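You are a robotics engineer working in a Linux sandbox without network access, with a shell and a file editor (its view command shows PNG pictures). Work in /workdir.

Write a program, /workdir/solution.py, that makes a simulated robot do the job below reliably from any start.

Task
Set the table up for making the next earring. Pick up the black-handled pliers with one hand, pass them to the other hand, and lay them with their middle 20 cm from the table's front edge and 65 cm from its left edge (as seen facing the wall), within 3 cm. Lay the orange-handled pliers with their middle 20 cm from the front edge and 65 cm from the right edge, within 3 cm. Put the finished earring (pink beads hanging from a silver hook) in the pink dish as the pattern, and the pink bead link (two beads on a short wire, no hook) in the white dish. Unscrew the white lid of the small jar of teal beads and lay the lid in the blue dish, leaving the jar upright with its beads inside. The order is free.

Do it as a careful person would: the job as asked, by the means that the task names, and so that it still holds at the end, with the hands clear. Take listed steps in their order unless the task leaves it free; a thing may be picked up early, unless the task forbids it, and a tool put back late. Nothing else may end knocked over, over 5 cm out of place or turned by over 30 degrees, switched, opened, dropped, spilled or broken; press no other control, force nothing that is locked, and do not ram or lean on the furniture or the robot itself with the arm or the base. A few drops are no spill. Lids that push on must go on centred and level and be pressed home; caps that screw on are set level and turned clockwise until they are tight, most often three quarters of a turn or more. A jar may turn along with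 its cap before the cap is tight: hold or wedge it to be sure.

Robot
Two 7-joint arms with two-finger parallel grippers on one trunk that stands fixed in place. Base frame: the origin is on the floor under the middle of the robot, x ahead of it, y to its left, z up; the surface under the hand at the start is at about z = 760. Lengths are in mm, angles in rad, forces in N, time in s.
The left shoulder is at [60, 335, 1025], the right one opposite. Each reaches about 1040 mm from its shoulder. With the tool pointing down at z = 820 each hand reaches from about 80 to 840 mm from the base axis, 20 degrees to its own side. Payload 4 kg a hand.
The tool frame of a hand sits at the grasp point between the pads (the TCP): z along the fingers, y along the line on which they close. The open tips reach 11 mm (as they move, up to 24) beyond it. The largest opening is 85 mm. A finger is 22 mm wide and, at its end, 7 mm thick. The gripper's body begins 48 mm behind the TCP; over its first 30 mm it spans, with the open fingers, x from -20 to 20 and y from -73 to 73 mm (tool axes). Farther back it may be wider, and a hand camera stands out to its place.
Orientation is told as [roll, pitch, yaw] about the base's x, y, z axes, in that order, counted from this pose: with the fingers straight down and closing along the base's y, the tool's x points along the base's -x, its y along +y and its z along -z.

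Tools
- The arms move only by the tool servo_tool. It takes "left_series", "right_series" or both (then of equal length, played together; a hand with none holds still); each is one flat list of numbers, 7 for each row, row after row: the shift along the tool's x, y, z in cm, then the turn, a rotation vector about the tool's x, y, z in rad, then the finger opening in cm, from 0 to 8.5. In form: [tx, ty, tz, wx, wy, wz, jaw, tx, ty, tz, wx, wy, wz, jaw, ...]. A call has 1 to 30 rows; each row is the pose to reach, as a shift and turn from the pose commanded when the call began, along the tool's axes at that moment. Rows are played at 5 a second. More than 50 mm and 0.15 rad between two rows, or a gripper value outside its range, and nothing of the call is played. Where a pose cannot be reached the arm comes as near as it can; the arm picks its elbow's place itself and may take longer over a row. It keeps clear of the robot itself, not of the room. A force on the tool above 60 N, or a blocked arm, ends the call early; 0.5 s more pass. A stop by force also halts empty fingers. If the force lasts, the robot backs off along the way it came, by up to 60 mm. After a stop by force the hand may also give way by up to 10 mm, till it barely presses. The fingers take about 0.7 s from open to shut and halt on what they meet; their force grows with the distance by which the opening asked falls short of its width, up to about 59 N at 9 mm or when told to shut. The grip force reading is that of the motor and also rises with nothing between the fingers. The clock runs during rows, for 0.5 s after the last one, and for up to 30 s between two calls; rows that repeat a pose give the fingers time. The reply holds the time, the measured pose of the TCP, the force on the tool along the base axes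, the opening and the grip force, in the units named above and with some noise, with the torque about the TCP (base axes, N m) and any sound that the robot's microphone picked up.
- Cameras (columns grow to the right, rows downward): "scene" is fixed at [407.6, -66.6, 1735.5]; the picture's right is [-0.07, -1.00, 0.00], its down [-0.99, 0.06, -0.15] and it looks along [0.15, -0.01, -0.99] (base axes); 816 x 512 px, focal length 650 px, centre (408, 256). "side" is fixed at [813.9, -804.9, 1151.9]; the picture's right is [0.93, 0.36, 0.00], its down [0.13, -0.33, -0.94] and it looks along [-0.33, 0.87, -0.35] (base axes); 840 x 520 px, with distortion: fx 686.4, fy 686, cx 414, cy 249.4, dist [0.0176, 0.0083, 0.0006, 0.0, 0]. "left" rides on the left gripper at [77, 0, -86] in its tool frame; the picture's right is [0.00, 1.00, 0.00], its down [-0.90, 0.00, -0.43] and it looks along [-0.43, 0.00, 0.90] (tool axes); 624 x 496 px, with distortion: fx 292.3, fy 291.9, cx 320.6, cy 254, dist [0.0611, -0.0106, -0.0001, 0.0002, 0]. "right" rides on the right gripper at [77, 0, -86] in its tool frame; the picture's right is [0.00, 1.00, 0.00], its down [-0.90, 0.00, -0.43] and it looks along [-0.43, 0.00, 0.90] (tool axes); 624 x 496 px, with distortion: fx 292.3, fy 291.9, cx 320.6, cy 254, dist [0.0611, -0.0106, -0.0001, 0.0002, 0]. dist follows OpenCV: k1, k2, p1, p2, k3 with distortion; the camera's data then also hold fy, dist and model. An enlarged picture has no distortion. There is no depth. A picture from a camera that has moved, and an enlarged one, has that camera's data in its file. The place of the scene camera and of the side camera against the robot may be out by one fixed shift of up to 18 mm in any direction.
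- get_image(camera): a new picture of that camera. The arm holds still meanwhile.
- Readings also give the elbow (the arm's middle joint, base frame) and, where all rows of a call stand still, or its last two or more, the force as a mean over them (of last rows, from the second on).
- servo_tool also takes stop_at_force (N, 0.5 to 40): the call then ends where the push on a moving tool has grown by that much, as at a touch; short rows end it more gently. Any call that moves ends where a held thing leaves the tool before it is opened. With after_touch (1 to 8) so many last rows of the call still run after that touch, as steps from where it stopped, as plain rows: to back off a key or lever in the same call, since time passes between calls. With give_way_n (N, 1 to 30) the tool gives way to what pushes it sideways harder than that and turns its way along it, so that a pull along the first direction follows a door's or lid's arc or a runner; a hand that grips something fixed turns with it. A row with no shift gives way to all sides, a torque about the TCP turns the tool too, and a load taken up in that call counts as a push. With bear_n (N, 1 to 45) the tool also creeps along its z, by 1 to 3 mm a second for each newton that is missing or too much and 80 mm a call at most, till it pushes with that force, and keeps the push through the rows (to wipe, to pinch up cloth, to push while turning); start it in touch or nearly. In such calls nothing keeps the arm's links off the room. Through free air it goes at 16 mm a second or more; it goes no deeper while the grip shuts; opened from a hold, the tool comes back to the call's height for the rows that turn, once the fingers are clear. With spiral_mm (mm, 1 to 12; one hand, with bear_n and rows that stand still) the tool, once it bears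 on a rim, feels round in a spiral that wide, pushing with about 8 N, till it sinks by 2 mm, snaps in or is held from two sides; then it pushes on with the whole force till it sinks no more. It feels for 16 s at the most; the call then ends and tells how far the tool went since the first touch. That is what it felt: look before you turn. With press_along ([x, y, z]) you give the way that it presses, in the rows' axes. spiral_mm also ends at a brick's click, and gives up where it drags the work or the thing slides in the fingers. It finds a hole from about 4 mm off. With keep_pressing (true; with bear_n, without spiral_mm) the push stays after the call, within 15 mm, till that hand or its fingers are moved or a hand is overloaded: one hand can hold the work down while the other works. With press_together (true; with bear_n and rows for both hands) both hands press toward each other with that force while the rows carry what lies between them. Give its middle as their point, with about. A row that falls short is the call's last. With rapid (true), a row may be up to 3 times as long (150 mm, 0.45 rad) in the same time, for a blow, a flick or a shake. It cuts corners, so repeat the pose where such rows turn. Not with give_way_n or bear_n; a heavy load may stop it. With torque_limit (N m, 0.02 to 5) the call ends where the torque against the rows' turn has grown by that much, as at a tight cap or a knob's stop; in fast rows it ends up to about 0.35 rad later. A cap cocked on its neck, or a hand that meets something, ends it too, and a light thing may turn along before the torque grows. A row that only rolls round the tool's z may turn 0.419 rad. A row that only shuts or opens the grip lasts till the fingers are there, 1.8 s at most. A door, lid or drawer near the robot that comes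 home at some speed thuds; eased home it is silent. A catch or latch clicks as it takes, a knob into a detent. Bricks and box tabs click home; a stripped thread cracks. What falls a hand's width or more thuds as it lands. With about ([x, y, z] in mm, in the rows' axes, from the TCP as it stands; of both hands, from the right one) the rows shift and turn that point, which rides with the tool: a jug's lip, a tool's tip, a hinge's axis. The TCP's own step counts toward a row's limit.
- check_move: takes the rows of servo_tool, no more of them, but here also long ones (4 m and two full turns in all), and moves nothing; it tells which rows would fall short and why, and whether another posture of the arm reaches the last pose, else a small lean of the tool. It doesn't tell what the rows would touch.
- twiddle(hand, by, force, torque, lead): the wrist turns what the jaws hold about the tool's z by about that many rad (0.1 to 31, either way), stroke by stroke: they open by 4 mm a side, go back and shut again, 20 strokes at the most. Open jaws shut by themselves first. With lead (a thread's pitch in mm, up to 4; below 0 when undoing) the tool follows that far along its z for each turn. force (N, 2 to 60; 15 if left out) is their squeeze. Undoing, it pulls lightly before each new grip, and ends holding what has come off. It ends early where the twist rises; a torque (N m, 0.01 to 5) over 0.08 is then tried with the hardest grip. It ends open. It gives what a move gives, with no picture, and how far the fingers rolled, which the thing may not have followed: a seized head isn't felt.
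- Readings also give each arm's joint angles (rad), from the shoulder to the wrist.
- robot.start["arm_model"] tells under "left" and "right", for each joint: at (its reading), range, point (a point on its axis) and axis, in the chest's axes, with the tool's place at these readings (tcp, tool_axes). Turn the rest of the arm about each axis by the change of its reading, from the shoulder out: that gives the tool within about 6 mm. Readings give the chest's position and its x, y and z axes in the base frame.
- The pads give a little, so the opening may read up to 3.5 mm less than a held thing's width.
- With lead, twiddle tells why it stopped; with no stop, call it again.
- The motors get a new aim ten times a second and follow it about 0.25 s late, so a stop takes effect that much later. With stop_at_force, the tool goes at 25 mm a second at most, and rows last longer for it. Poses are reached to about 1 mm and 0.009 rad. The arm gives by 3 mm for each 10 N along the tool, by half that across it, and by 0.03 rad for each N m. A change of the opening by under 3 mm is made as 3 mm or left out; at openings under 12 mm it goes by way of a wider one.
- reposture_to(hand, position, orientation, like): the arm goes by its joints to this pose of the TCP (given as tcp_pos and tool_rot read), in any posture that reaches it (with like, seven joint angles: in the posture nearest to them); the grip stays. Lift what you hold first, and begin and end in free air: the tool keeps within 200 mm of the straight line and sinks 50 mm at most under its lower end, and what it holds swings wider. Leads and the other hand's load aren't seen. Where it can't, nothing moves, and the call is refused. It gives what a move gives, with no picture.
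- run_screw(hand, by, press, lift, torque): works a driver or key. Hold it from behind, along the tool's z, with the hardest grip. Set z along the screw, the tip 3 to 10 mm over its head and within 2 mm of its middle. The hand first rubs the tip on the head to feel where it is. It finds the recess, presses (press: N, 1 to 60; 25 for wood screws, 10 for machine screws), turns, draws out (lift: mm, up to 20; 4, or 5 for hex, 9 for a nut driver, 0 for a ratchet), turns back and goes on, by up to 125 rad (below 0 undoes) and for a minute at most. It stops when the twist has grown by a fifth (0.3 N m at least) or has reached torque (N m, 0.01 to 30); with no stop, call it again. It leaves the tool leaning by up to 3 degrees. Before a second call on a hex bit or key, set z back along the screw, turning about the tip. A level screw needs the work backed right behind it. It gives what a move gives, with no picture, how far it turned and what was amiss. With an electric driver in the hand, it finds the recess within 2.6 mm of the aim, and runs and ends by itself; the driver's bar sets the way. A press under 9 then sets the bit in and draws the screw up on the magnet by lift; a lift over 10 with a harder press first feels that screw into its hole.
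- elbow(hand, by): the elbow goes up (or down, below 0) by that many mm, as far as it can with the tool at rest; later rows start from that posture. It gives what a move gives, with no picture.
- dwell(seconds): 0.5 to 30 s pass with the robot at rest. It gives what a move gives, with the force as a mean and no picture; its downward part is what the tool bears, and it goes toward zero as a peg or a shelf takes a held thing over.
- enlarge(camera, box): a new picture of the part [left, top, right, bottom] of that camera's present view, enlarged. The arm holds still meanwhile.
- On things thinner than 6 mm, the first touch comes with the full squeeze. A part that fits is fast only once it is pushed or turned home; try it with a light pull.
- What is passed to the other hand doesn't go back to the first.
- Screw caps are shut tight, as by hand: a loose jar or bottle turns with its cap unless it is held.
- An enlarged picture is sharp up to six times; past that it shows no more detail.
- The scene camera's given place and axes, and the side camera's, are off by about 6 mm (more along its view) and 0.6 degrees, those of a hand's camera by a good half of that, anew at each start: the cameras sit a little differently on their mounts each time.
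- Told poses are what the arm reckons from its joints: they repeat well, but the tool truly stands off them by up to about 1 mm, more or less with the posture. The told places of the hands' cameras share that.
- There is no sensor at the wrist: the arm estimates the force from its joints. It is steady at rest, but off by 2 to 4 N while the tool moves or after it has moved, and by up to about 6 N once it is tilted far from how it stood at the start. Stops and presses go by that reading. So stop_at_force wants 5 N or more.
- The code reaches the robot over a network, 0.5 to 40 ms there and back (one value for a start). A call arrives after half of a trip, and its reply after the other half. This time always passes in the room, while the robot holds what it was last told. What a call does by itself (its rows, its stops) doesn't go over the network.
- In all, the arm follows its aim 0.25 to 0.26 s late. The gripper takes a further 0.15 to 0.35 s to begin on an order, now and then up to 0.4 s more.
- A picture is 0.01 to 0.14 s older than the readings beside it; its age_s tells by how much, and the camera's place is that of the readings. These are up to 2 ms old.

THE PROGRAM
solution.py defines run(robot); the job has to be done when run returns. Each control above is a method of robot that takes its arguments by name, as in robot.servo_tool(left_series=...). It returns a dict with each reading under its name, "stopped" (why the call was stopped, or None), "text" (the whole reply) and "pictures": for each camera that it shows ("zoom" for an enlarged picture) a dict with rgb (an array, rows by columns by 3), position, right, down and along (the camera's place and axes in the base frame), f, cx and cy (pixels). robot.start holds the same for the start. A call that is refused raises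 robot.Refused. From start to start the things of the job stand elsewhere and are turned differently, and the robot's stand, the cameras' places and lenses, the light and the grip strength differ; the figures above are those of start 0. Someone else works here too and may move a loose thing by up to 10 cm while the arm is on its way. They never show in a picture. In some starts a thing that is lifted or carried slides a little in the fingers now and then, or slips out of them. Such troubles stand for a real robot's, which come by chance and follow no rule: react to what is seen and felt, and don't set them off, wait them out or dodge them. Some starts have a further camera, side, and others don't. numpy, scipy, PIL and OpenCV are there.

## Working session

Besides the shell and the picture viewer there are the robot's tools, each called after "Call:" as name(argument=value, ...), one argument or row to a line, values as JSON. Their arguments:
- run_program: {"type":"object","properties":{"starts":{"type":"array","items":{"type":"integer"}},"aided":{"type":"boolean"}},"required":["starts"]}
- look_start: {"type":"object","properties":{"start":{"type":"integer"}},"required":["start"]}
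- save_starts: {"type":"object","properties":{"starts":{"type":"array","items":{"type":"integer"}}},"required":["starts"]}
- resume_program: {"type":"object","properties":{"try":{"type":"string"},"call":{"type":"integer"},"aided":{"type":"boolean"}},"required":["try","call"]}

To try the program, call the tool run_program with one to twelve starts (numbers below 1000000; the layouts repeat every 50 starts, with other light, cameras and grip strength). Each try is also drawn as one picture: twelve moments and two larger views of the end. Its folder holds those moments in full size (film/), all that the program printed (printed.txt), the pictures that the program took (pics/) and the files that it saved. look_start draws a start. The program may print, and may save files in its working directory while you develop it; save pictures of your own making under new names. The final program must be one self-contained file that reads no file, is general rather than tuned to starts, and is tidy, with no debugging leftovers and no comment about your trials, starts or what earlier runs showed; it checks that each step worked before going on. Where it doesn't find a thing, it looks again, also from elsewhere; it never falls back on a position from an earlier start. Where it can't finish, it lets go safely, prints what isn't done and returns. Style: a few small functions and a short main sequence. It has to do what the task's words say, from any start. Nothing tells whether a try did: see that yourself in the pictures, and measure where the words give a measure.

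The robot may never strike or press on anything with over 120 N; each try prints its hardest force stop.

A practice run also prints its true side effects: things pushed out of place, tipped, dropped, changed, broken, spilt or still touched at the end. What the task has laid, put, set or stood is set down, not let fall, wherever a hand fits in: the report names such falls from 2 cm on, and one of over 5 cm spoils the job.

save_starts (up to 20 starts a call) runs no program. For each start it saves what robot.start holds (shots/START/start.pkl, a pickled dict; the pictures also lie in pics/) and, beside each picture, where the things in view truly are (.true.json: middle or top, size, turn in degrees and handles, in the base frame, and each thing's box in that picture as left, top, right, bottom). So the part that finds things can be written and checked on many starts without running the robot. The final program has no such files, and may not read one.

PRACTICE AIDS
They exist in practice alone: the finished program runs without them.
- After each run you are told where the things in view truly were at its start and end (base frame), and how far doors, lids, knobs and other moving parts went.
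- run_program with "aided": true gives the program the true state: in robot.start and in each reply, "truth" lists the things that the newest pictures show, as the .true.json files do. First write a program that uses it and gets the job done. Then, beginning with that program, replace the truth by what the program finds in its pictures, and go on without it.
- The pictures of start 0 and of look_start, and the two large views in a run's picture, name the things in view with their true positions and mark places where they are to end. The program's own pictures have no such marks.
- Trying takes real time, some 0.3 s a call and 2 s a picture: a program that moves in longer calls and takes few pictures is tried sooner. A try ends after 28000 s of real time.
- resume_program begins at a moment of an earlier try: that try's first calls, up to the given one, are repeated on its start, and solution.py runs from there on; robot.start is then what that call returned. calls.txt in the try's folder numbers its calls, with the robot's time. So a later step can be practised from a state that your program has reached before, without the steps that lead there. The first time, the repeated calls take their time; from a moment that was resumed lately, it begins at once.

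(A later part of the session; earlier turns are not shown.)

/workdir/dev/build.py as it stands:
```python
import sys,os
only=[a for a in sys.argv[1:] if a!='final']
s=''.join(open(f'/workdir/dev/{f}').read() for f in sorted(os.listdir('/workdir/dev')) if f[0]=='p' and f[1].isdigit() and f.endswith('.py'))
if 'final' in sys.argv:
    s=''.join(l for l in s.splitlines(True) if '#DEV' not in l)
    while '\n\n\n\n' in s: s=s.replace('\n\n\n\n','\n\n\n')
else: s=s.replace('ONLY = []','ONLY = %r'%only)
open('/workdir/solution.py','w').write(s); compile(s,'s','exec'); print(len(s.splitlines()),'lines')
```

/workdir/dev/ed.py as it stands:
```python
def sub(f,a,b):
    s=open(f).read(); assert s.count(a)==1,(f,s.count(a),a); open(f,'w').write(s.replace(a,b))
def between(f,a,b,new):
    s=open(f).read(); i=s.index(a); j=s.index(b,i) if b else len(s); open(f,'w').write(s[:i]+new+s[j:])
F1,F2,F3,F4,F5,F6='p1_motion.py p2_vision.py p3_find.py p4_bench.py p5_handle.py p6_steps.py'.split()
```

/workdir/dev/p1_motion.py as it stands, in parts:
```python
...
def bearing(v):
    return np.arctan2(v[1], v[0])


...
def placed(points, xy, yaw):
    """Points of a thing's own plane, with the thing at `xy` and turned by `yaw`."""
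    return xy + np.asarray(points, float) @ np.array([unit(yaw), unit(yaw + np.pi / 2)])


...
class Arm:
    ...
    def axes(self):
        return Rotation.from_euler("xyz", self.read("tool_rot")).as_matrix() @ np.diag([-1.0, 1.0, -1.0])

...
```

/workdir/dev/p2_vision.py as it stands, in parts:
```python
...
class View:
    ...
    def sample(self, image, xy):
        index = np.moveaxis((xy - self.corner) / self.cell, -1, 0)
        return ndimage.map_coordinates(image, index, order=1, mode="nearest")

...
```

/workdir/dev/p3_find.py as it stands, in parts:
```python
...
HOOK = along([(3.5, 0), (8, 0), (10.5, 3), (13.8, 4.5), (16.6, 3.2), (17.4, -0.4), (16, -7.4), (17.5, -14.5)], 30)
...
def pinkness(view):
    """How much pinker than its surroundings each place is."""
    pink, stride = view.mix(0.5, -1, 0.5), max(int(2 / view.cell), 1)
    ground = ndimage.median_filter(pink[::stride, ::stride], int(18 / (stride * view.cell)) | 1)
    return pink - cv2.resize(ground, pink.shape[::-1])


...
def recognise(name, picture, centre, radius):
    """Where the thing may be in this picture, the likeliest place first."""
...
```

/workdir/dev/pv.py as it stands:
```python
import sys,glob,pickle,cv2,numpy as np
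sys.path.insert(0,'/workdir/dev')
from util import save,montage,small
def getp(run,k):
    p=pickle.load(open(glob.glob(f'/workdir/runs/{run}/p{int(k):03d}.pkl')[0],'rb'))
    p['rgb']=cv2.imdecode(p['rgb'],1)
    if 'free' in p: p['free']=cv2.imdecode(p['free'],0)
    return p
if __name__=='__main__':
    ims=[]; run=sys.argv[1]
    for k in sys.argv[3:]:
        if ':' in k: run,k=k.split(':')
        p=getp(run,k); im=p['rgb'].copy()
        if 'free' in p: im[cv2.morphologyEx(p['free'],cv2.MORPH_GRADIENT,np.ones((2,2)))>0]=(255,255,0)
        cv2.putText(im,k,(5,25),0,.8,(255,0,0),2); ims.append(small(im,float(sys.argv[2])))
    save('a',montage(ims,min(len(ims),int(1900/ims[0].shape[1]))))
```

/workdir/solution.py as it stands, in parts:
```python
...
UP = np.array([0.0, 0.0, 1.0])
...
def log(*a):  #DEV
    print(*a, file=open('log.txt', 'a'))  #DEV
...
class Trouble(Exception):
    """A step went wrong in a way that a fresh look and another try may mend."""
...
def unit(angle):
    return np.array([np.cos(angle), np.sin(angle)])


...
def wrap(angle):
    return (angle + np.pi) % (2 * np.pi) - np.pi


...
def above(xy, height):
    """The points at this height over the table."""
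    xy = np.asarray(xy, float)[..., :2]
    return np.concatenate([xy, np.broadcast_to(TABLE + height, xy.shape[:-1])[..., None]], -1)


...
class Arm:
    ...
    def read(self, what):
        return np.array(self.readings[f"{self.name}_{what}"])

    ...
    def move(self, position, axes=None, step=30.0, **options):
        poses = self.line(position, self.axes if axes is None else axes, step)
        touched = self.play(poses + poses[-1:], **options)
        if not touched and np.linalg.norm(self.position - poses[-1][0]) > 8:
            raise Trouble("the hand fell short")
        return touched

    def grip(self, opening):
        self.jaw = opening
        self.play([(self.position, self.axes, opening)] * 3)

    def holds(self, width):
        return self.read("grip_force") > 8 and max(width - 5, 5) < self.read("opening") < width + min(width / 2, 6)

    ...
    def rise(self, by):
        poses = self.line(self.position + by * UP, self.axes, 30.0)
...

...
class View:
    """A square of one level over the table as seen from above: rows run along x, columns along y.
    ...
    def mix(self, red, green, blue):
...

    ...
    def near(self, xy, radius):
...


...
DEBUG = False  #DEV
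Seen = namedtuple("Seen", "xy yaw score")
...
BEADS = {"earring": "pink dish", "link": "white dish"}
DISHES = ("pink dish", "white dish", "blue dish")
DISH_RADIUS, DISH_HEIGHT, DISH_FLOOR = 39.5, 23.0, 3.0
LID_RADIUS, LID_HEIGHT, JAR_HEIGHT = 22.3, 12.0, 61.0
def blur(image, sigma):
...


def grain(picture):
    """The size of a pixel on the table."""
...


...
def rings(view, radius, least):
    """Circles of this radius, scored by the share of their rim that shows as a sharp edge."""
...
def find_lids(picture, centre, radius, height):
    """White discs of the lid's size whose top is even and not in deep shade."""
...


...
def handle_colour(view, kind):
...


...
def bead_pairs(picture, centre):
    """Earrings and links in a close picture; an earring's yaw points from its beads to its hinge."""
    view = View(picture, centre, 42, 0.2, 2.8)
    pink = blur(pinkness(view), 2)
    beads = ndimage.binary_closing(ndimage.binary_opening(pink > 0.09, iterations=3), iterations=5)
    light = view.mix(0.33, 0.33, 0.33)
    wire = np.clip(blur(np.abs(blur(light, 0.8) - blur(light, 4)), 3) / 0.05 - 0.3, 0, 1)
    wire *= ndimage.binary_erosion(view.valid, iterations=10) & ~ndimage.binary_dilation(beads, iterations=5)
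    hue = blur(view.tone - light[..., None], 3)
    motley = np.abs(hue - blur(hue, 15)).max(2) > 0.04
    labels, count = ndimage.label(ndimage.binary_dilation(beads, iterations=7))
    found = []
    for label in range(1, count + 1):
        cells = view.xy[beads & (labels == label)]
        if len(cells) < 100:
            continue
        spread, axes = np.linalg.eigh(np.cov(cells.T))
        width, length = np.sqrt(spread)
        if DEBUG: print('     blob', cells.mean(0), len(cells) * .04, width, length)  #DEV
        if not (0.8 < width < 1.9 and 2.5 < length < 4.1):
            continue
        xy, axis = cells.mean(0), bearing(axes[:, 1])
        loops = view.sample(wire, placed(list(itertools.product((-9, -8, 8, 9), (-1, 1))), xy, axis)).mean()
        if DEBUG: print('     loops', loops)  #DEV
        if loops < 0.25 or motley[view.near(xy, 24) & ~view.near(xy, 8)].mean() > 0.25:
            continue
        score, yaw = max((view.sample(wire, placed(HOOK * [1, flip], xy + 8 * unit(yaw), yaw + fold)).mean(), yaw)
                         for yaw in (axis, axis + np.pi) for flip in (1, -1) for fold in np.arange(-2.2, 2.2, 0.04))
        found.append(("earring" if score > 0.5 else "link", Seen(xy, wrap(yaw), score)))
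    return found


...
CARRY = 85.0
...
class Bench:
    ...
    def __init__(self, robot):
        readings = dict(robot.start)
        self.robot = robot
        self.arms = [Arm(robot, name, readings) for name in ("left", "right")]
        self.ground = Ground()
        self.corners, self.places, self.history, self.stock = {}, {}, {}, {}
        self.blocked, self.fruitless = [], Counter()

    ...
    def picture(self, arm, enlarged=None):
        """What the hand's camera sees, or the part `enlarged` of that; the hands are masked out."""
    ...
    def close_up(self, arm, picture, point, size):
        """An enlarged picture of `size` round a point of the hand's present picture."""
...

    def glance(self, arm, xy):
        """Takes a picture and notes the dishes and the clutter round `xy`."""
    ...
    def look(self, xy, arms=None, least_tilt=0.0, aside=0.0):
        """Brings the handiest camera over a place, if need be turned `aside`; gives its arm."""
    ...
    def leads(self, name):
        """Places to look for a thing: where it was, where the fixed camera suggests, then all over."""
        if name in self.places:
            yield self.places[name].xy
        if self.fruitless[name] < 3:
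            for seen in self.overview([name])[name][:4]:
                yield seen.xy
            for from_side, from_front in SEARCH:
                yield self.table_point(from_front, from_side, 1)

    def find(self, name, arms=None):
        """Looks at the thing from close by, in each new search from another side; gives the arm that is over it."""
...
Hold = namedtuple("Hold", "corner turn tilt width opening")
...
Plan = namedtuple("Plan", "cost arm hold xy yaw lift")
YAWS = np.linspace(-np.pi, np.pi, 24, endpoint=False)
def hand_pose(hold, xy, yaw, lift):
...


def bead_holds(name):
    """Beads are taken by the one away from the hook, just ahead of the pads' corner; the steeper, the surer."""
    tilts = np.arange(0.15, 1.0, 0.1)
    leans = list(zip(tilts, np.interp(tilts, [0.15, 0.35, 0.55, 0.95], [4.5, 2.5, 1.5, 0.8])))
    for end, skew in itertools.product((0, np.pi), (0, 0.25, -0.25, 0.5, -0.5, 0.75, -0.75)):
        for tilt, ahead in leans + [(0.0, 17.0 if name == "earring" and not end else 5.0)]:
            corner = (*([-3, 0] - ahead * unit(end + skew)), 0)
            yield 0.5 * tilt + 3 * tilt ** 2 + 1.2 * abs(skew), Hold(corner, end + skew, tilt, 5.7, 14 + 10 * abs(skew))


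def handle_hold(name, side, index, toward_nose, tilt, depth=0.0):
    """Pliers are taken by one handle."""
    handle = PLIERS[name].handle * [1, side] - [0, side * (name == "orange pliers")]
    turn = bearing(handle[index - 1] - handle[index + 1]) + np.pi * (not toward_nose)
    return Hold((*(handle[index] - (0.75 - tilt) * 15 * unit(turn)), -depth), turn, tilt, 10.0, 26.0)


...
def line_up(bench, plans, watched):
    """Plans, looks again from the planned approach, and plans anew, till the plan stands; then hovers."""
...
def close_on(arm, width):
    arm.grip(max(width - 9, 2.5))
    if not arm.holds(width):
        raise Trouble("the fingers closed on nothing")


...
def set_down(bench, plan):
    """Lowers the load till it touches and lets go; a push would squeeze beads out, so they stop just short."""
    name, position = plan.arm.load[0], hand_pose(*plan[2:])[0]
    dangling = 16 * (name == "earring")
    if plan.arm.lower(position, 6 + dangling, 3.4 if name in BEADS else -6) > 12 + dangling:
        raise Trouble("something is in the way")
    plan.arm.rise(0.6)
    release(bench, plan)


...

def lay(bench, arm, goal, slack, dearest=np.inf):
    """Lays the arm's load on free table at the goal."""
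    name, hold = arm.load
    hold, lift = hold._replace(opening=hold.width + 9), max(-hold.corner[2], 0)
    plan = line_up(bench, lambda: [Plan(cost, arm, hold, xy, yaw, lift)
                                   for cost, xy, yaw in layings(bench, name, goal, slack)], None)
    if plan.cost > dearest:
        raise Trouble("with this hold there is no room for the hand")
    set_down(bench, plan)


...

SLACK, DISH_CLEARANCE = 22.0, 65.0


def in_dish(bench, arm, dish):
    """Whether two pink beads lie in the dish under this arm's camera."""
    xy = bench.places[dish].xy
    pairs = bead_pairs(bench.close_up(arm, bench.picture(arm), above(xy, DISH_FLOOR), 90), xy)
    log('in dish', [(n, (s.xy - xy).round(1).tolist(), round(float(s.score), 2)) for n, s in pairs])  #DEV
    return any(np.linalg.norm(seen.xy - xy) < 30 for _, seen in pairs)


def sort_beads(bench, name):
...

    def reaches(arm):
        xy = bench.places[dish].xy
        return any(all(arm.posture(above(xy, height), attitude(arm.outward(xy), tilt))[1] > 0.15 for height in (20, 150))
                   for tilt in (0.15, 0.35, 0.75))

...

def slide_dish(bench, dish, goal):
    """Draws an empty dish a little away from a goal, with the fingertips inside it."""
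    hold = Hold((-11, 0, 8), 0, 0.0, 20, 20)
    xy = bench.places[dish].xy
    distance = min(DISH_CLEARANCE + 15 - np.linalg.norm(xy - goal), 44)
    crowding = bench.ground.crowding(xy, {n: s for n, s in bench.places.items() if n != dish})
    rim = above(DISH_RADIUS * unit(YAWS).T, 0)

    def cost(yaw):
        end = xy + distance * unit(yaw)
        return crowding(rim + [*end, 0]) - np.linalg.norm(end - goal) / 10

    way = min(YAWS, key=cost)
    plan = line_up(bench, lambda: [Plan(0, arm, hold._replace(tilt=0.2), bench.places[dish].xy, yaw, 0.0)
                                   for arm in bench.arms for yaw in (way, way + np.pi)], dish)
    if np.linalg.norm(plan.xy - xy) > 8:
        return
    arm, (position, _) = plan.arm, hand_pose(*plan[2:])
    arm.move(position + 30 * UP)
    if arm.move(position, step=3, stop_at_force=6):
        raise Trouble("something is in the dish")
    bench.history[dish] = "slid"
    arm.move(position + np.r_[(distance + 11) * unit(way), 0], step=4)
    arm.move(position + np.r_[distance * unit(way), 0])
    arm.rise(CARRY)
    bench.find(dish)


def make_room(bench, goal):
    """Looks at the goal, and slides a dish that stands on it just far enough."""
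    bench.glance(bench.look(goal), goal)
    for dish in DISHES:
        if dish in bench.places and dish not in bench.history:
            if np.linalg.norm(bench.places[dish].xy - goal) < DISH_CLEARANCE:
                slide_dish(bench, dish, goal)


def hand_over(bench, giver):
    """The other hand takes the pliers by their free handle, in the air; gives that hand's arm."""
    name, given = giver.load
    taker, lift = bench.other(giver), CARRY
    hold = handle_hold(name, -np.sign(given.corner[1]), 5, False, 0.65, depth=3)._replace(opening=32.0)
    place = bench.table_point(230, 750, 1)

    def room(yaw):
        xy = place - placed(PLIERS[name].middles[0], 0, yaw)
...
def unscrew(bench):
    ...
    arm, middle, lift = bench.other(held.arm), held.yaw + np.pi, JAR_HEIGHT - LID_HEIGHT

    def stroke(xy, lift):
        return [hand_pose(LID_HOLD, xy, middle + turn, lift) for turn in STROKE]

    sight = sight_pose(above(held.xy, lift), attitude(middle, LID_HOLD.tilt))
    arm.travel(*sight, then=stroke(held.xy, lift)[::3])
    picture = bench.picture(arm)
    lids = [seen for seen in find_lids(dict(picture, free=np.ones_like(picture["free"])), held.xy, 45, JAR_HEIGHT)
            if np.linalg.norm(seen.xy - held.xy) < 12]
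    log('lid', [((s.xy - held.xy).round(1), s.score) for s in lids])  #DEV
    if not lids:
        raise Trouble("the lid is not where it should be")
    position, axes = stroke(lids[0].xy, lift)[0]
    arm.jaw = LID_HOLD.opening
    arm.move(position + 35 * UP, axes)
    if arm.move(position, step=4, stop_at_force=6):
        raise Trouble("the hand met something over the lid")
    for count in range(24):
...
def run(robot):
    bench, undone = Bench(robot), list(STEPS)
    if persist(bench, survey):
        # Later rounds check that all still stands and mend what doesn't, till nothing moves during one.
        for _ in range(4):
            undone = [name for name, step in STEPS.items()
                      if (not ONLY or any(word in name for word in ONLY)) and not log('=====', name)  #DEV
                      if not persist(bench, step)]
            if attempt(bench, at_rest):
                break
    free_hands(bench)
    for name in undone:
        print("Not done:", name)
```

```bash
cd /workdir/dev && cat ed.py && cat > e3.py <<'E'
from ed import *
# bead holds
between(F5,'def bead_holds(name):','def handle_hold(','''def bead_holds(name):
    """Beads are taken by the one away from the hook, just ahead of the pads' corner; the squarer, the surer."""
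    tilts = np.arange(0.15, 1.0, 0.1)
    leans = list(zip(tilts, np.interp(tilts, [0.15, 0.35, 0.55, 0.95], [3.2, 2.5, 1.5, 0.8])))
    for end, skew in itertools.product((0, np.pi), (0, 0.25, -0.25, 0.5, -0.5)):
        upright = 9.0 if name == "link" else 3.2 if end else 18.8
        for tilt, ahead in leans + [(0.0, upright)]:
            hold = Hold((*([-3, 0] - ahead * unit(end + skew)), 0), end + skew, tilt, 5.7, 14 + 10 * abs(skew))
            yield 0.5 * tilt + 3 * tilt ** 2 + 20 * abs(skew) ** 3, hold


''')
sub(F5,'''    arm.grip(max(width - 9, 2.5))
    if not arm.holds(width):
''','''    opening = arm.jaw
    arm.grip(max(width - 9, 2.5))
    if not arm.holds(width):
        arm.grip(opening)
''')
sub(F5,'dangling = 16 * (name == "earring")','dangling = 16 * (name in BEADS)')
sub(F5,'def lay(bench, arm, goal, slack, dearest=np.inf):','def lay(bench, arm, goal, slack, dearest=6.5):')
sub(F5,'raise Trouble("with this hold there is no room for the hand")','raise Trouble("there is no room to lay it like this")')
# identity
sub(F3,'''    motley = np.abs(hue - blur(hue, 15)).max(2) > 0.04
''','''    motley = (np.abs(hue - blur(hue, 15)).max(2) > 0.04) & (blur(handle_colour(view, "orange pliers"), 15) < 0.03)
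''')
sub(F3,'''        found.append(("earring" if score > 0.5 else "link", Seen(xy, wrap(yaw), score)))
    return found
''','''        found.append(Seen(xy, wrap(yaw), score))
    # A hook may reach over to the link, so only the pair that it fits best is the earring.
    found.sort(key=lambda seen: -seen.score)
    return [("earring" if seen.score > 0.45 and not rank else "link", seen) for rank, seen in enumerate(found)]
''')
between(F6,'def in_dish(bench, arm, dish):','    def reaches(arm):','''def contents(bench, dish):
    """The pairs of beads that lie in the dish, by their kind."""
    arm = bench.find(dish)
    xy = bench.places[dish].xy
    pairs = bead_pairs(bench.close_up(arm, bench.picture(arm), above(xy, DISH_FLOOR), 90), xy)
    log('in dish', [(n, (s.xy - xy).round(1).tolist(), round(float(s.score), 2)) for n, s in pairs])  #DEV
    return {kind: seen for kind, seen in pairs if np.linalg.norm(seen.xy - xy) < 30}


def sort_beads(bench, name):
    dish = BEADS[name]
    if name in bench.history:
        pairs = contents(bench, dish)
        if name in pairs:
            return True
        del bench.history[name]
        for stray, seen in pairs.items():
            bench.history.pop(stray, None)
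            bench.places[stray] = seen
            sort_beads(bench, stray)
    if dish not in bench.places:
        bench.find(dish)
    bench.find(name)
    if np.linalg.norm(bench.places[name].xy - bench.places[dish].xy) < 30:
        bench.history[name] = "sorted"
        return True

''')
between(F6,'def slide_dish(bench, dish, goal):','def hand_over(','''def slide_dish(bench, dish, goal):
    """Draws a dish a little away from a goal, with the fingertips inside it; once only, unless it is moved since."""
    xy = bench.places[dish].xy
    left_at, drawn = bench.history.get(dish, (np.inf, 0.0))
    if np.linalg.norm(xy - left_at) < 20:
        return
    distance = min(DISH_CLEARANCE + 15 - np.linalg.norm(xy - goal), LEEWAY)
    crowding = bench.ground.crowding(xy, {n: s for n, s in bench.places.items() if n != dish})
    rim = above(DISH_RADIUS * unit(YAWS).T, 0)
    way = min((yaw for yaw in YAWS if np.linalg.norm(drawn + distance * unit(yaw)) < LEEWAY + 0.1),
              key=lambda yaw: crowding(rim + [*(xy + distance * unit(yaw)), 0])
              - np.linalg.norm(xy + distance * unit(yaw) - goal) / 10)
    plan = line_up(bench, lambda: [Plan(0, arm, DISH_HOLD, bench.places[dish].xy, yaw, 0.0)
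                                   for arm in bench.arms for yaw in (way, way + np.pi)], dish)
    if np.linalg.norm(plan.xy - xy) > 8:
        return
    arm, position, shift = plan.arm, hand_pose(*plan[2:])[0], distance * unit(way)
    bench.history[dish] = (xy, drawn)
    arm.move(position + 30 * UP)
    if not arm.move(position, step=3, stop_at_force=6):
        bench.history[dish] = (xy + shift, drawn + shift)
        arm.move(position + [*(shift + 11 * unit(way)), 0], step=4)
        arm.move(position + [*shift, 0])
    arm.rise(CARRY)
    bench.find(dish)


def make_room(bench, goal):
    """Looks at the goal, and slides a dish that stands on it just far enough."""
    bench.glance(bench.look(goal), goal)
    for dish in 3 * DISHES:
        if dish in bench.places and np.linalg.norm(bench.places[dish].xy - goal) < DISH_CLEARANCE:
            slide_dish(bench, dish, goal)


''')
sub(F6,'SLACK, DISH_CLEARANCE = 22.0, 65.0\n','''# The pliers go within SLACK of their goal; a dish nearer to it than DISH_CLEARANCE is slid, by LEEWAY at most.
SLACK, DISH_CLEARANCE, LEEWAY = 22.0, 65.0, 44.0
DISH_HOLD = Hold((-11, 0, 8), 0, 0.2, 20.0, 20.0)
''')
sub(F6,'''    lids = [seen for seen in find_lids(dict(picture, free=np.ones_like(picture["free"])), held.xy, 45, JAR_HEIGHT)
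            if np.linalg.norm(seen.xy - held.xy) < 12]
''','''    view = View(dict(picture, free=np.ones_like(picture["free"])), held.xy, 45, grain(picture), JAR_HEIGHT)
    lids = [seen for seen in rings(view, LID_RADIUS, 0.33) if np.linalg.norm(seen.xy - held.xy) < 12]
''')
sub(F6,'''        for _ in range(4):
            undone =''','''        for _ in range(4):
            bench.searches += 1
            undone =''')
sub(F4,'self.blocked, self.fruitless = [], Counter()','self.blocked, self.fruitless, self.searches = [], Counter(), 1')
sub(F4,'if self.fruitless[name] < 3:','if self.fruitless[name] < self.searches:')
E
python e3.py && python build.py && grep -n "history" ../solution.py
```

```text
def sub(f,a,b):
    s=open(f).read(); assert s.count(a)==1,(f,s.count(a),a); open(f,'w').write(s.replace(a,b))
def between(f,a,b,new):
    s=open(f).read(); i=s.index(a); j=s.index(b,i) if b else len(s); open(f,'w').write(s[:i]+new+s[j:])
F1,F2,F3,F4,F5,F6='p1_motion.py p2_vision.py p3_find.py p4_bench.py p5_handle.py p6_steps.py'.split()
1374 lines
682:        self.corners, self.places, self.history, self.stock = {}, {}, {}, {}
783:                  if other != name and other in self.history and dish in self.places]
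1085:    if name in bench.history:
1089:        del bench.history[name]
1091:            bench.history.pop(stray, None)
1098:        bench.history[name] = "sorted"
1111:    bench.history[name] = "sorted"
1118:    left_at, drawn = bench.history.get(dish, (np.inf, 0.0))
1132:    bench.history[dish] = (xy, drawn)
1135:        bench.history[dish] = (xy + shift, drawn + shift)
1178:    bench.history[name] = taker
1186:    taker = bench.history.get(name)
1202:        bench.history[name] = arm
1258:            bench.history["jar"] = "open"
1276:    if "jar" in bench.history:
1281:            del bench.history["jar"]
1282:    if "jar" in bench.history:
```

```bash
cd /workdir/dev && cat > e3.py <<'E'
from ed import *
sub(F6,'''        if name in pairs:
            return True
        del bench.history[name]
        for stray, seen in pairs.items():
            bench.history.pop(stray, None)
            bench.places[stray] = seen
            sort_beads(bench, stray)
''','''        if list(pairs) == [name]:
            return True
        del bench.history[name]
        for stray in pairs.keys() - {name}:
            bench.history.pop(stray, None)
            bench.places[stray] = pairs[stray]
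            sort_beads(bench, stray)
''')
sub(F4,'[], Counter(), 1','[], Counter(), 2')
E
python e3.py && python build.py; grep -h "^in dish" /workdir/runs/01[2-7]_*/log.txt | awk '{n=gsub(/\(\x27/,""); c[n]++} END{for(k in c)print k,c[k]}'; grep -h "^in dish" /workdir/runs/01[2-7]_*/log.txt | grep "), (" | head -3
cat > t21.py <<'E'
import glob,re,numpy as np,sys,pickle,cv2,time,collections
sys.path.insert(0,'/workdir'); import solution as S
from pv import getp
c=collections.Counter(); t0=time.time()
for f in sorted(glob.glob('/workdir/runs/01[67]_*/log.txt'))+['/workdir/runs/018_start5/log.txt']:
    run=f.split('/')[3]; sec=''
    for l in open(f):
        if l.startswith('====='): sec=l
        if not l.startswith('pic') or not('earring' in sec or 'link' in sec or '018' in run): continue
        k=int(l.split()[1])
        if '018' in run and not 62<k<160 or run=='017_start170' and k>40: continue
        p=getp(run,k)
        if p['f']<800: continue
        h,w=p['rgb'].shape[:2]
        ray=p['along']+p['right']*(w/2-p['cx'])/p['f']+p['down']*(h/2-p['cy'])/p['f']
        xy=(p['position']+ray*(763-p['position'][2])/ray[2])[:2]
        r=S.bead_pairs(p,xy); c[tuple(n for n,_ in r)]+=1
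        if len(r)>1 or '018' in run and r or any(.3<s.score<.55 for _,s in r): print(run,k,[(n,s.xy.round().tolist(),round(float(s.score),2)) for n,s in r])
print(c,time.time()-t0)
E
timeout 550 python t21.py
```

```text
1374 lines
0 4
1 180
016_start22 12 [('link', [726.0, 159.0], 0.24), ('link', [745.0, 195.0], 0.03)]
016_start22 13 [('earring', [727.0, 158.0], 1.0), ('link', [745.0, 195.0], 0.02)]
016_start22 15 [('earring', [727.0, 157.0], 0.97), ('link', [745.0, 194.0], 0.02)]
016_start27 23 [('link', [821.0, 410.0], 0.32)]
017_start170 19 [('link', [693.0, 196.0], 0.32)]
017_start170 26 [('earring', [658.0, 193.0], 0.93), ('link', [692.0, 197.0], 0.61)]
017_start170 28 [('earring', [658.0, 193.0], 0.98), ('link', [693.0, 196.0], 0.86)]
017_start35 22 [('earring', [829.0, -173.0], 0.53)]
018_start5 64 [('earring', [436.0, 15.0], 0.93)]
018_start5 66 [('earring', [437.0, 15.0], 0.88)]
018_start5 68 [('earring', [437.0, 15.0], 0.76)]
018_start5 71 [('link', [696.0, 197.0], 0.02)]
018_start5 72 [('earring', [815.0, 365.0], 0.5)]
018_start5 74 [('earring', [438.0, 15.0], 0.72)]
018_start5 76 [('link', [696.0, 197.0], 0.02)]
018_start5 79 [('link', [696.0, 197.0], 0.02)]
018_start5 82 [('link', [696.0, 197.0], 0.02)]
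018_start5 85 [('link', [696.0, 196.0], 0.02)]
018_start5 88 [('earring', [439.0, 15.0], 0.68)]
018_start5 101 [('earring', [810.0, -430.0], 0.74)]
018_start5 107 [('earring', [436.0, 15.0], 0.63)]
018_start5 109 [('link', [694.0, 197.0], 0.01)]
018_start5 111 [('earring', [437.0, 15.0], 0.88)]
018_start5 114 [('link', [696.0, 197.0], 0.02)]
018_start5 116 [('link', [695.0, 197.0], 0.02)]
018_start5 122 [('link', [696.0, 197.0], 0.02)]
018_start5 125 [('earring', [438.0, 15.0], 0.74)]
018_start5 127 [('link', [696.0, 197.0], 0.02)]
018_start5 130 [('link', [696.0, 197.0], 0.02)]
018_start5 133 [('link', [696.0, 197.0], 0.02)]
018_start5 136 [('link', [696.0, 196.0], 0.02)]
018_start5 139 [('earring', [439.0, 14.0], 0.63)]
018_start5 157 [('earring', [437.0, 15.0], 0.63)]
018_start5 159 [('link', [694.0, 197.0], 0.01)]
Counter({('earring',): 140, ('link',): 120, (): 31, ('earring', 'link'): 4, ('link', 'link'): 1}) 36.20528745651245
```

```bash
cd /workdir/dev && python - <<'E'
import sys; sys.path.insert(0,'/workdir'); import numpy as np
from pv import getp
src=open('/workdir/solution.py').read().replace("if DEBUG: print('     loops', loops)","m0=np.abs(hue - blur(hue, 15)).max(2) > 0.04; ring=view.near(xy, 24) & ~view.near(xy, 8); print('  ',xy.round(),'loops %.2f'%loops,'motley %.2f'%motley[ring].mean(),'old %.2f'%m0[ring].mean(),'strict %.2f'%(m0&(blur(view.mix(1,0,-1)>0.8,15)<.03))[ring].mean(), 'tone',np.median(view.tone[ring&view.valid],0).round(2))")
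G={}; exec(src,G)
for run,k,xy in (('016_start27',23,(821,410)),('018_start5',72,(815,365)),('018_start5',101,(810,-430)),('018_start5',66,(437,15)),('018_start5',107,(437,15)),('018_start5',139,(437,15)),('017_start35',22,(829,-173)),('016_start22',12,(726,159))):
    print(run,k); G['bead_pairs'](getp(run,k),np.array(xy,float))
E
python pv.py 018_start5 0.6 72 101 107 016_start27:23 017_start35:22
```

```text
016_start27 23
   [821. 410.] loops 0.40 motley 0.05 old 0.05 strict 0.05 tone [-0.09 -0.15 -0.11]
018_start5 72
018_start5 101
   [ 810. -429.] loops 1.00 motley 0.21 old 0.21 strict 0.21 tone [-0.42 -0.18 -0.21]
018_start5 66
   [437.  15.] loops 0.88 motley 0.00 old 0.28 strict 0.00 tone [-0.1  -0.17 -0.17]
018_start5 107
   [436.  15.] loops 1.00 motley 0.00 old 0.33 strict 0.00 tone [-0.05 -0.1  -0.1 ]
018_start5 139
   [439.  14.] loops 0.86 motley 0.00 old 0.27 strict 0.00 tone [-0.1  -0.17 -0.17]
017_start35 22
   [ 829. -173.] loops 1.00 motley 0.00 old 0.00 strict 0.00 tone [-0.06 -0.13 -0.13]
016_start22 12
   [727. 158.] loops 0.62 motley 0.00 old 0.00 strict 0.00 tone [0.01 0.02 0.02]
   [745. 195.] loops 0.73 motley 0.00 old 0.00 strict 0.00 tone [-0.01 -0.01 -0.01]
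```

View /workdir/view/a.png

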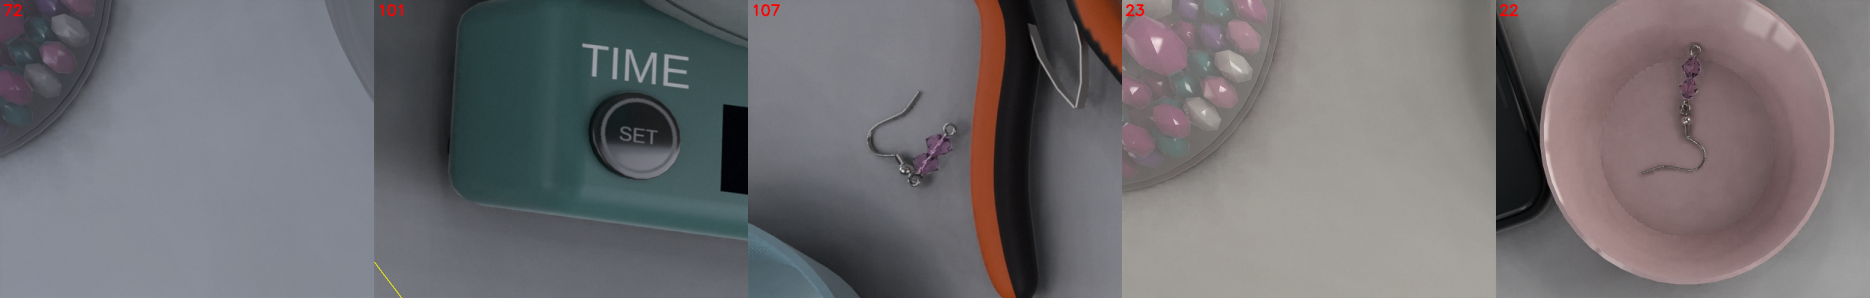

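```bash
cd /workdir/dev && grep -h "^spot earring \[(" /workdir/runs/018_start5/log.txt | tail -n +24 | cut -c1-60 | sed -E 's/\.[0-9]+//g' | awk '{print $3,$4}' | sort | uniq -c | sort -rn | head -8; cat > t22.py <<'E'
import glob,re,numpy as np,sys,pickle,cv2,time,collections
from pv import getp
src=open('/workdir/solution.py').read().replace("        found.append(Seen(xy, wrap(yaw), score))","        found.append(Seen(xy, wrap(yaw), score)); ring=view.near(xy, 24) & ~view.near(xy, 8); t=np.median(view.tone[beads & (labels == label)],0); OUT.append((*xy,score,t@[.5,-1,.5],t[1]-np.median(light[ring&view.valid]),view.valid[ring].mean(),motley[ring&view.valid].mean(),loops))")
G={'OUT':[]}; exec(src,G); rows=[]
for f in sorted(glob.glob('/workdir/runs/01[567]_*/log.txt'))+['/workdir/runs/018_start5/log.txt','/workdir/runs/018_start39/log.txt']:
    run=f.split('/')[3]; sec=''
    for l in open(f):
        if l.startswith('====='): sec=l
        if not l.startswith('pic') or not('earring' in sec or 'link' in sec or '018' in run): continue
        k=int(l.split()[1])
        if '018' in run and not 62<k<330 or run=='017_start170' and k>40: continue
        p=getp(run,k)
        if p['f']<800: continue
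        h,w=p['rgb'].shape[:2]
        ray=p['along']+p['right']*(w/2-p['cx'])/p['f']+p['down']*(h/2-p['cy'])/p['f']
        xy=(p['position']+ray*(763-p['position'][2])/ray[2])[:2]
        G['OUT'].clear(); G['bead_pairs'](p,xy)
        rows+=[(run,k,o,np.linalg.norm(o[:2]-xy)) for o in G['OUT']]
a=np.array([r[2] for r in rows]); np.set_printoptions(precision=2,suppress=True,linewidth=160)
print(len(a),'pink, dark, valid, motley, loops'); print(np.percentile(a[:,3:],[0,1,3,10,50,90,99,100],axis=0))
for r in rows:
    o=r[2]
    if o[3]<.15 or o[4]>-.25 or o[5]<.6 or o[6]>.12: print(r[0],r[1],np.array(o),round(r[3]))
E
timeout 570 python t22.py | head -50
```

```text
     11 [([810, -430],
     10 [([810, -429],
      7 [([786, -419],
      5 [([786, -420],
      4 [([785, -420],
      2 [([489, 93],
      1 [([490, 93],
      1 [([436, 15],
474 pink, dark, valid, motley, loops
[[ 0.03 -0.66  0.79  0.    0.25]
 [ 0.18 -0.64  0.89  0.    0.4 ]
 [ 0.19 -0.6   1.    0.    0.59]
 [ 0.2  -0.57  1.    0.    0.75]
 [ 0.21 -0.51  1.    0.    0.95]
 [ 0.22 -0.41  1.    0.    1.  ]
 [ 0.25 -0.34  1.    0.01  1.  ]
 [ 0.26  0.74  1.    0.21  1.  ]]
016_start27 23 [820.69 409.56   0.32   0.13  -0.03   0.79   0.08   0.39] 32
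018_start5 72 [815.49 364.66   0.5    0.16  -0.14   0.83   0.17   0.25] 42
018_start5 101 [ 810.   -429.82    0.74    0.03    0.74    0.97    0.21    1.  ] 33
018_start5 250 [ 810.5  -430.32    0.75    0.03    0.73    0.96    0.2     1.  ] 31
```

```bash
cd /workdir/dev && cat > e3.py <<'E'
from ed import *
between(F3,'def bead_pairs(picture, centre):','def recognise(','''def bead_blobs(view, beads):
    """The middle and the axis of each patch that has the shape and the colour of two pink beads."""
    labels, count = ndimage.label(ndimage.binary_dilation(beads, iterations=7))
    for label in range(1, count + 1):
        patch = beads & (labels == label)
        if patch.sum() < 100:
            continue
        xy, (spread, axes) = view.xy[patch].mean(0), np.linalg.eigh(np.cov(view.xy[patch].T))
        width, length = np.sqrt(spread)
        tone, ground = np.median(view.tone[patch], 0), np.median(view.tone[view.near(xy, 16) & view.valid])
        if DEBUG: print('     blob', xy, width, length, tone, ground)  #DEV
        if 0.8 < width < 1.9 and 2.5 < length < 4.1 and tone @ [0.5, -1, 0.5] > 0.1 and tone[1] < ground - 0.2:
            yield xy, bearing(axes[:, 1])


def bead_pairs(picture, centre):
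    """Earrings and links in a close picture; an earring's yaw points from its beads to its hinge."""
    view = View(picture, centre, 42, 0.2, 2.8)
    beads = ndimage.binary_closing(ndimage.binary_opening(blur(pinkness(view), 2) > 0.09, iterations=3), iterations=5)
    light = view.mix(0.33, 0.33, 0.33)
    wire = np.clip(blur(np.abs(blur(light, 0.8) - blur(light, 4)), 3) / 0.05 - 0.3, 0, 1)
    wire *= ndimage.binary_erosion(view.valid, iterations=10) & ~ndimage.binary_dilation(beads, iterations=5)
    hue = blur(view.tone - light[..., None], 3)
    motley = (np.abs(hue - blur(hue, 15)).max(2) > 0.04) & (blur(view.mix(1, 0, -1) > 0.8, 15) < 0.03)
    found = []
    for xy, axis in bead_blobs(view, beads):
        loops = view.sample(wire, placed(list(itertools.product((-9, -8, 8, 9), (-1, 1))), xy, axis)).mean()
        if loops < 0.25 or motley[view.near(xy, 24) & ~view.near(xy, 8) & view.valid].mean() > 0.2:
            continue
        score, yaw = max((view.sample(wire, placed(HOOK * [1, flip], xy + 8 * unit(yaw), yaw + fold)).mean(), yaw)
                         for yaw in (axis, axis + np.pi) for flip in (1, -1) for fold in np.arange(-2.2, 2.2, 0.04))
        found.append(Seen(xy, wrap(yaw), score))
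    # A hook may reach over to the link, so only the pair that it fits best is the earring.
    found.sort(key=lambda seen: -seen.score)
    return [("earring" if seen.score > 0.45 and not rank else "link", seen) for rank, seen in enumerate(found)]


''')
E
python e3.py && python build.py && timeout 550 python t21.py | grep -v "^018_start5 .*(69[456]|43[6-9])" | grep -vE "69[4-6].0, 19|43[6-9].0, 1[45]"
```

```text
1377 lines
016_start22 12 [('link', [726.0, 159.0], 0.24), ('link', [745.0, 195.0], 0.03)]
016_start22 13 [('earring', [727.0, 158.0], 1.0), ('link', [745.0, 195.0], 0.02)]
016_start22 15 [('earring', [727.0, 157.0], 0.97), ('link', [745.0, 194.0], 0.02)]
017_start170 19 [('link', [693.0, 196.0], 0.32)]
017_start170 26 [('earring', [658.0, 193.0], 0.93), ('link', [692.0, 197.0], 0.61)]
017_start170 28 [('earring', [658.0, 193.0], 0.98), ('link', [693.0, 196.0], 0.86)]
017_start35 22 [('earring', [829.0, -173.0], 0.53)]
Counter({('earring',): 138, ('link',): 119, (): 34, ('earring', 'link'): 4, ('link', 'link'): 1}) 40.12203359603882
```

```bash
cd /workdir/dev && cat > e3.py <<'E'
from ed import *
sub(F3,'def bead_pairs(picture, centre):','def bead_pairs(picture, centre, least_hook=0.45):')
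sub(F3,'seen.score > 0.45 and not rank','seen.score > least_hook and not rank')
sub(F6,'''    """The pairs of beads that lie in the dish, by their kind."""
''','''    """The pairs of beads that lie in the dish, by their kind; in doubt, a pair is of the kind that belongs there."""
''')
sub(F6,'''    pairs = bead_pairs(bench.close_up(arm, bench.picture(arm), above(xy, DISH_FLOOR), 90), xy)
''','''    picture = bench.close_up(arm, bench.picture(arm), above(xy, DISH_FLOOR), 90)
    pairs = bead_pairs(picture, xy, least_hook=0.3 if dish == BEADS["earring"] else 0.5)
''')
E
python e3.py && python build.py
```

```text
1378 lines
```

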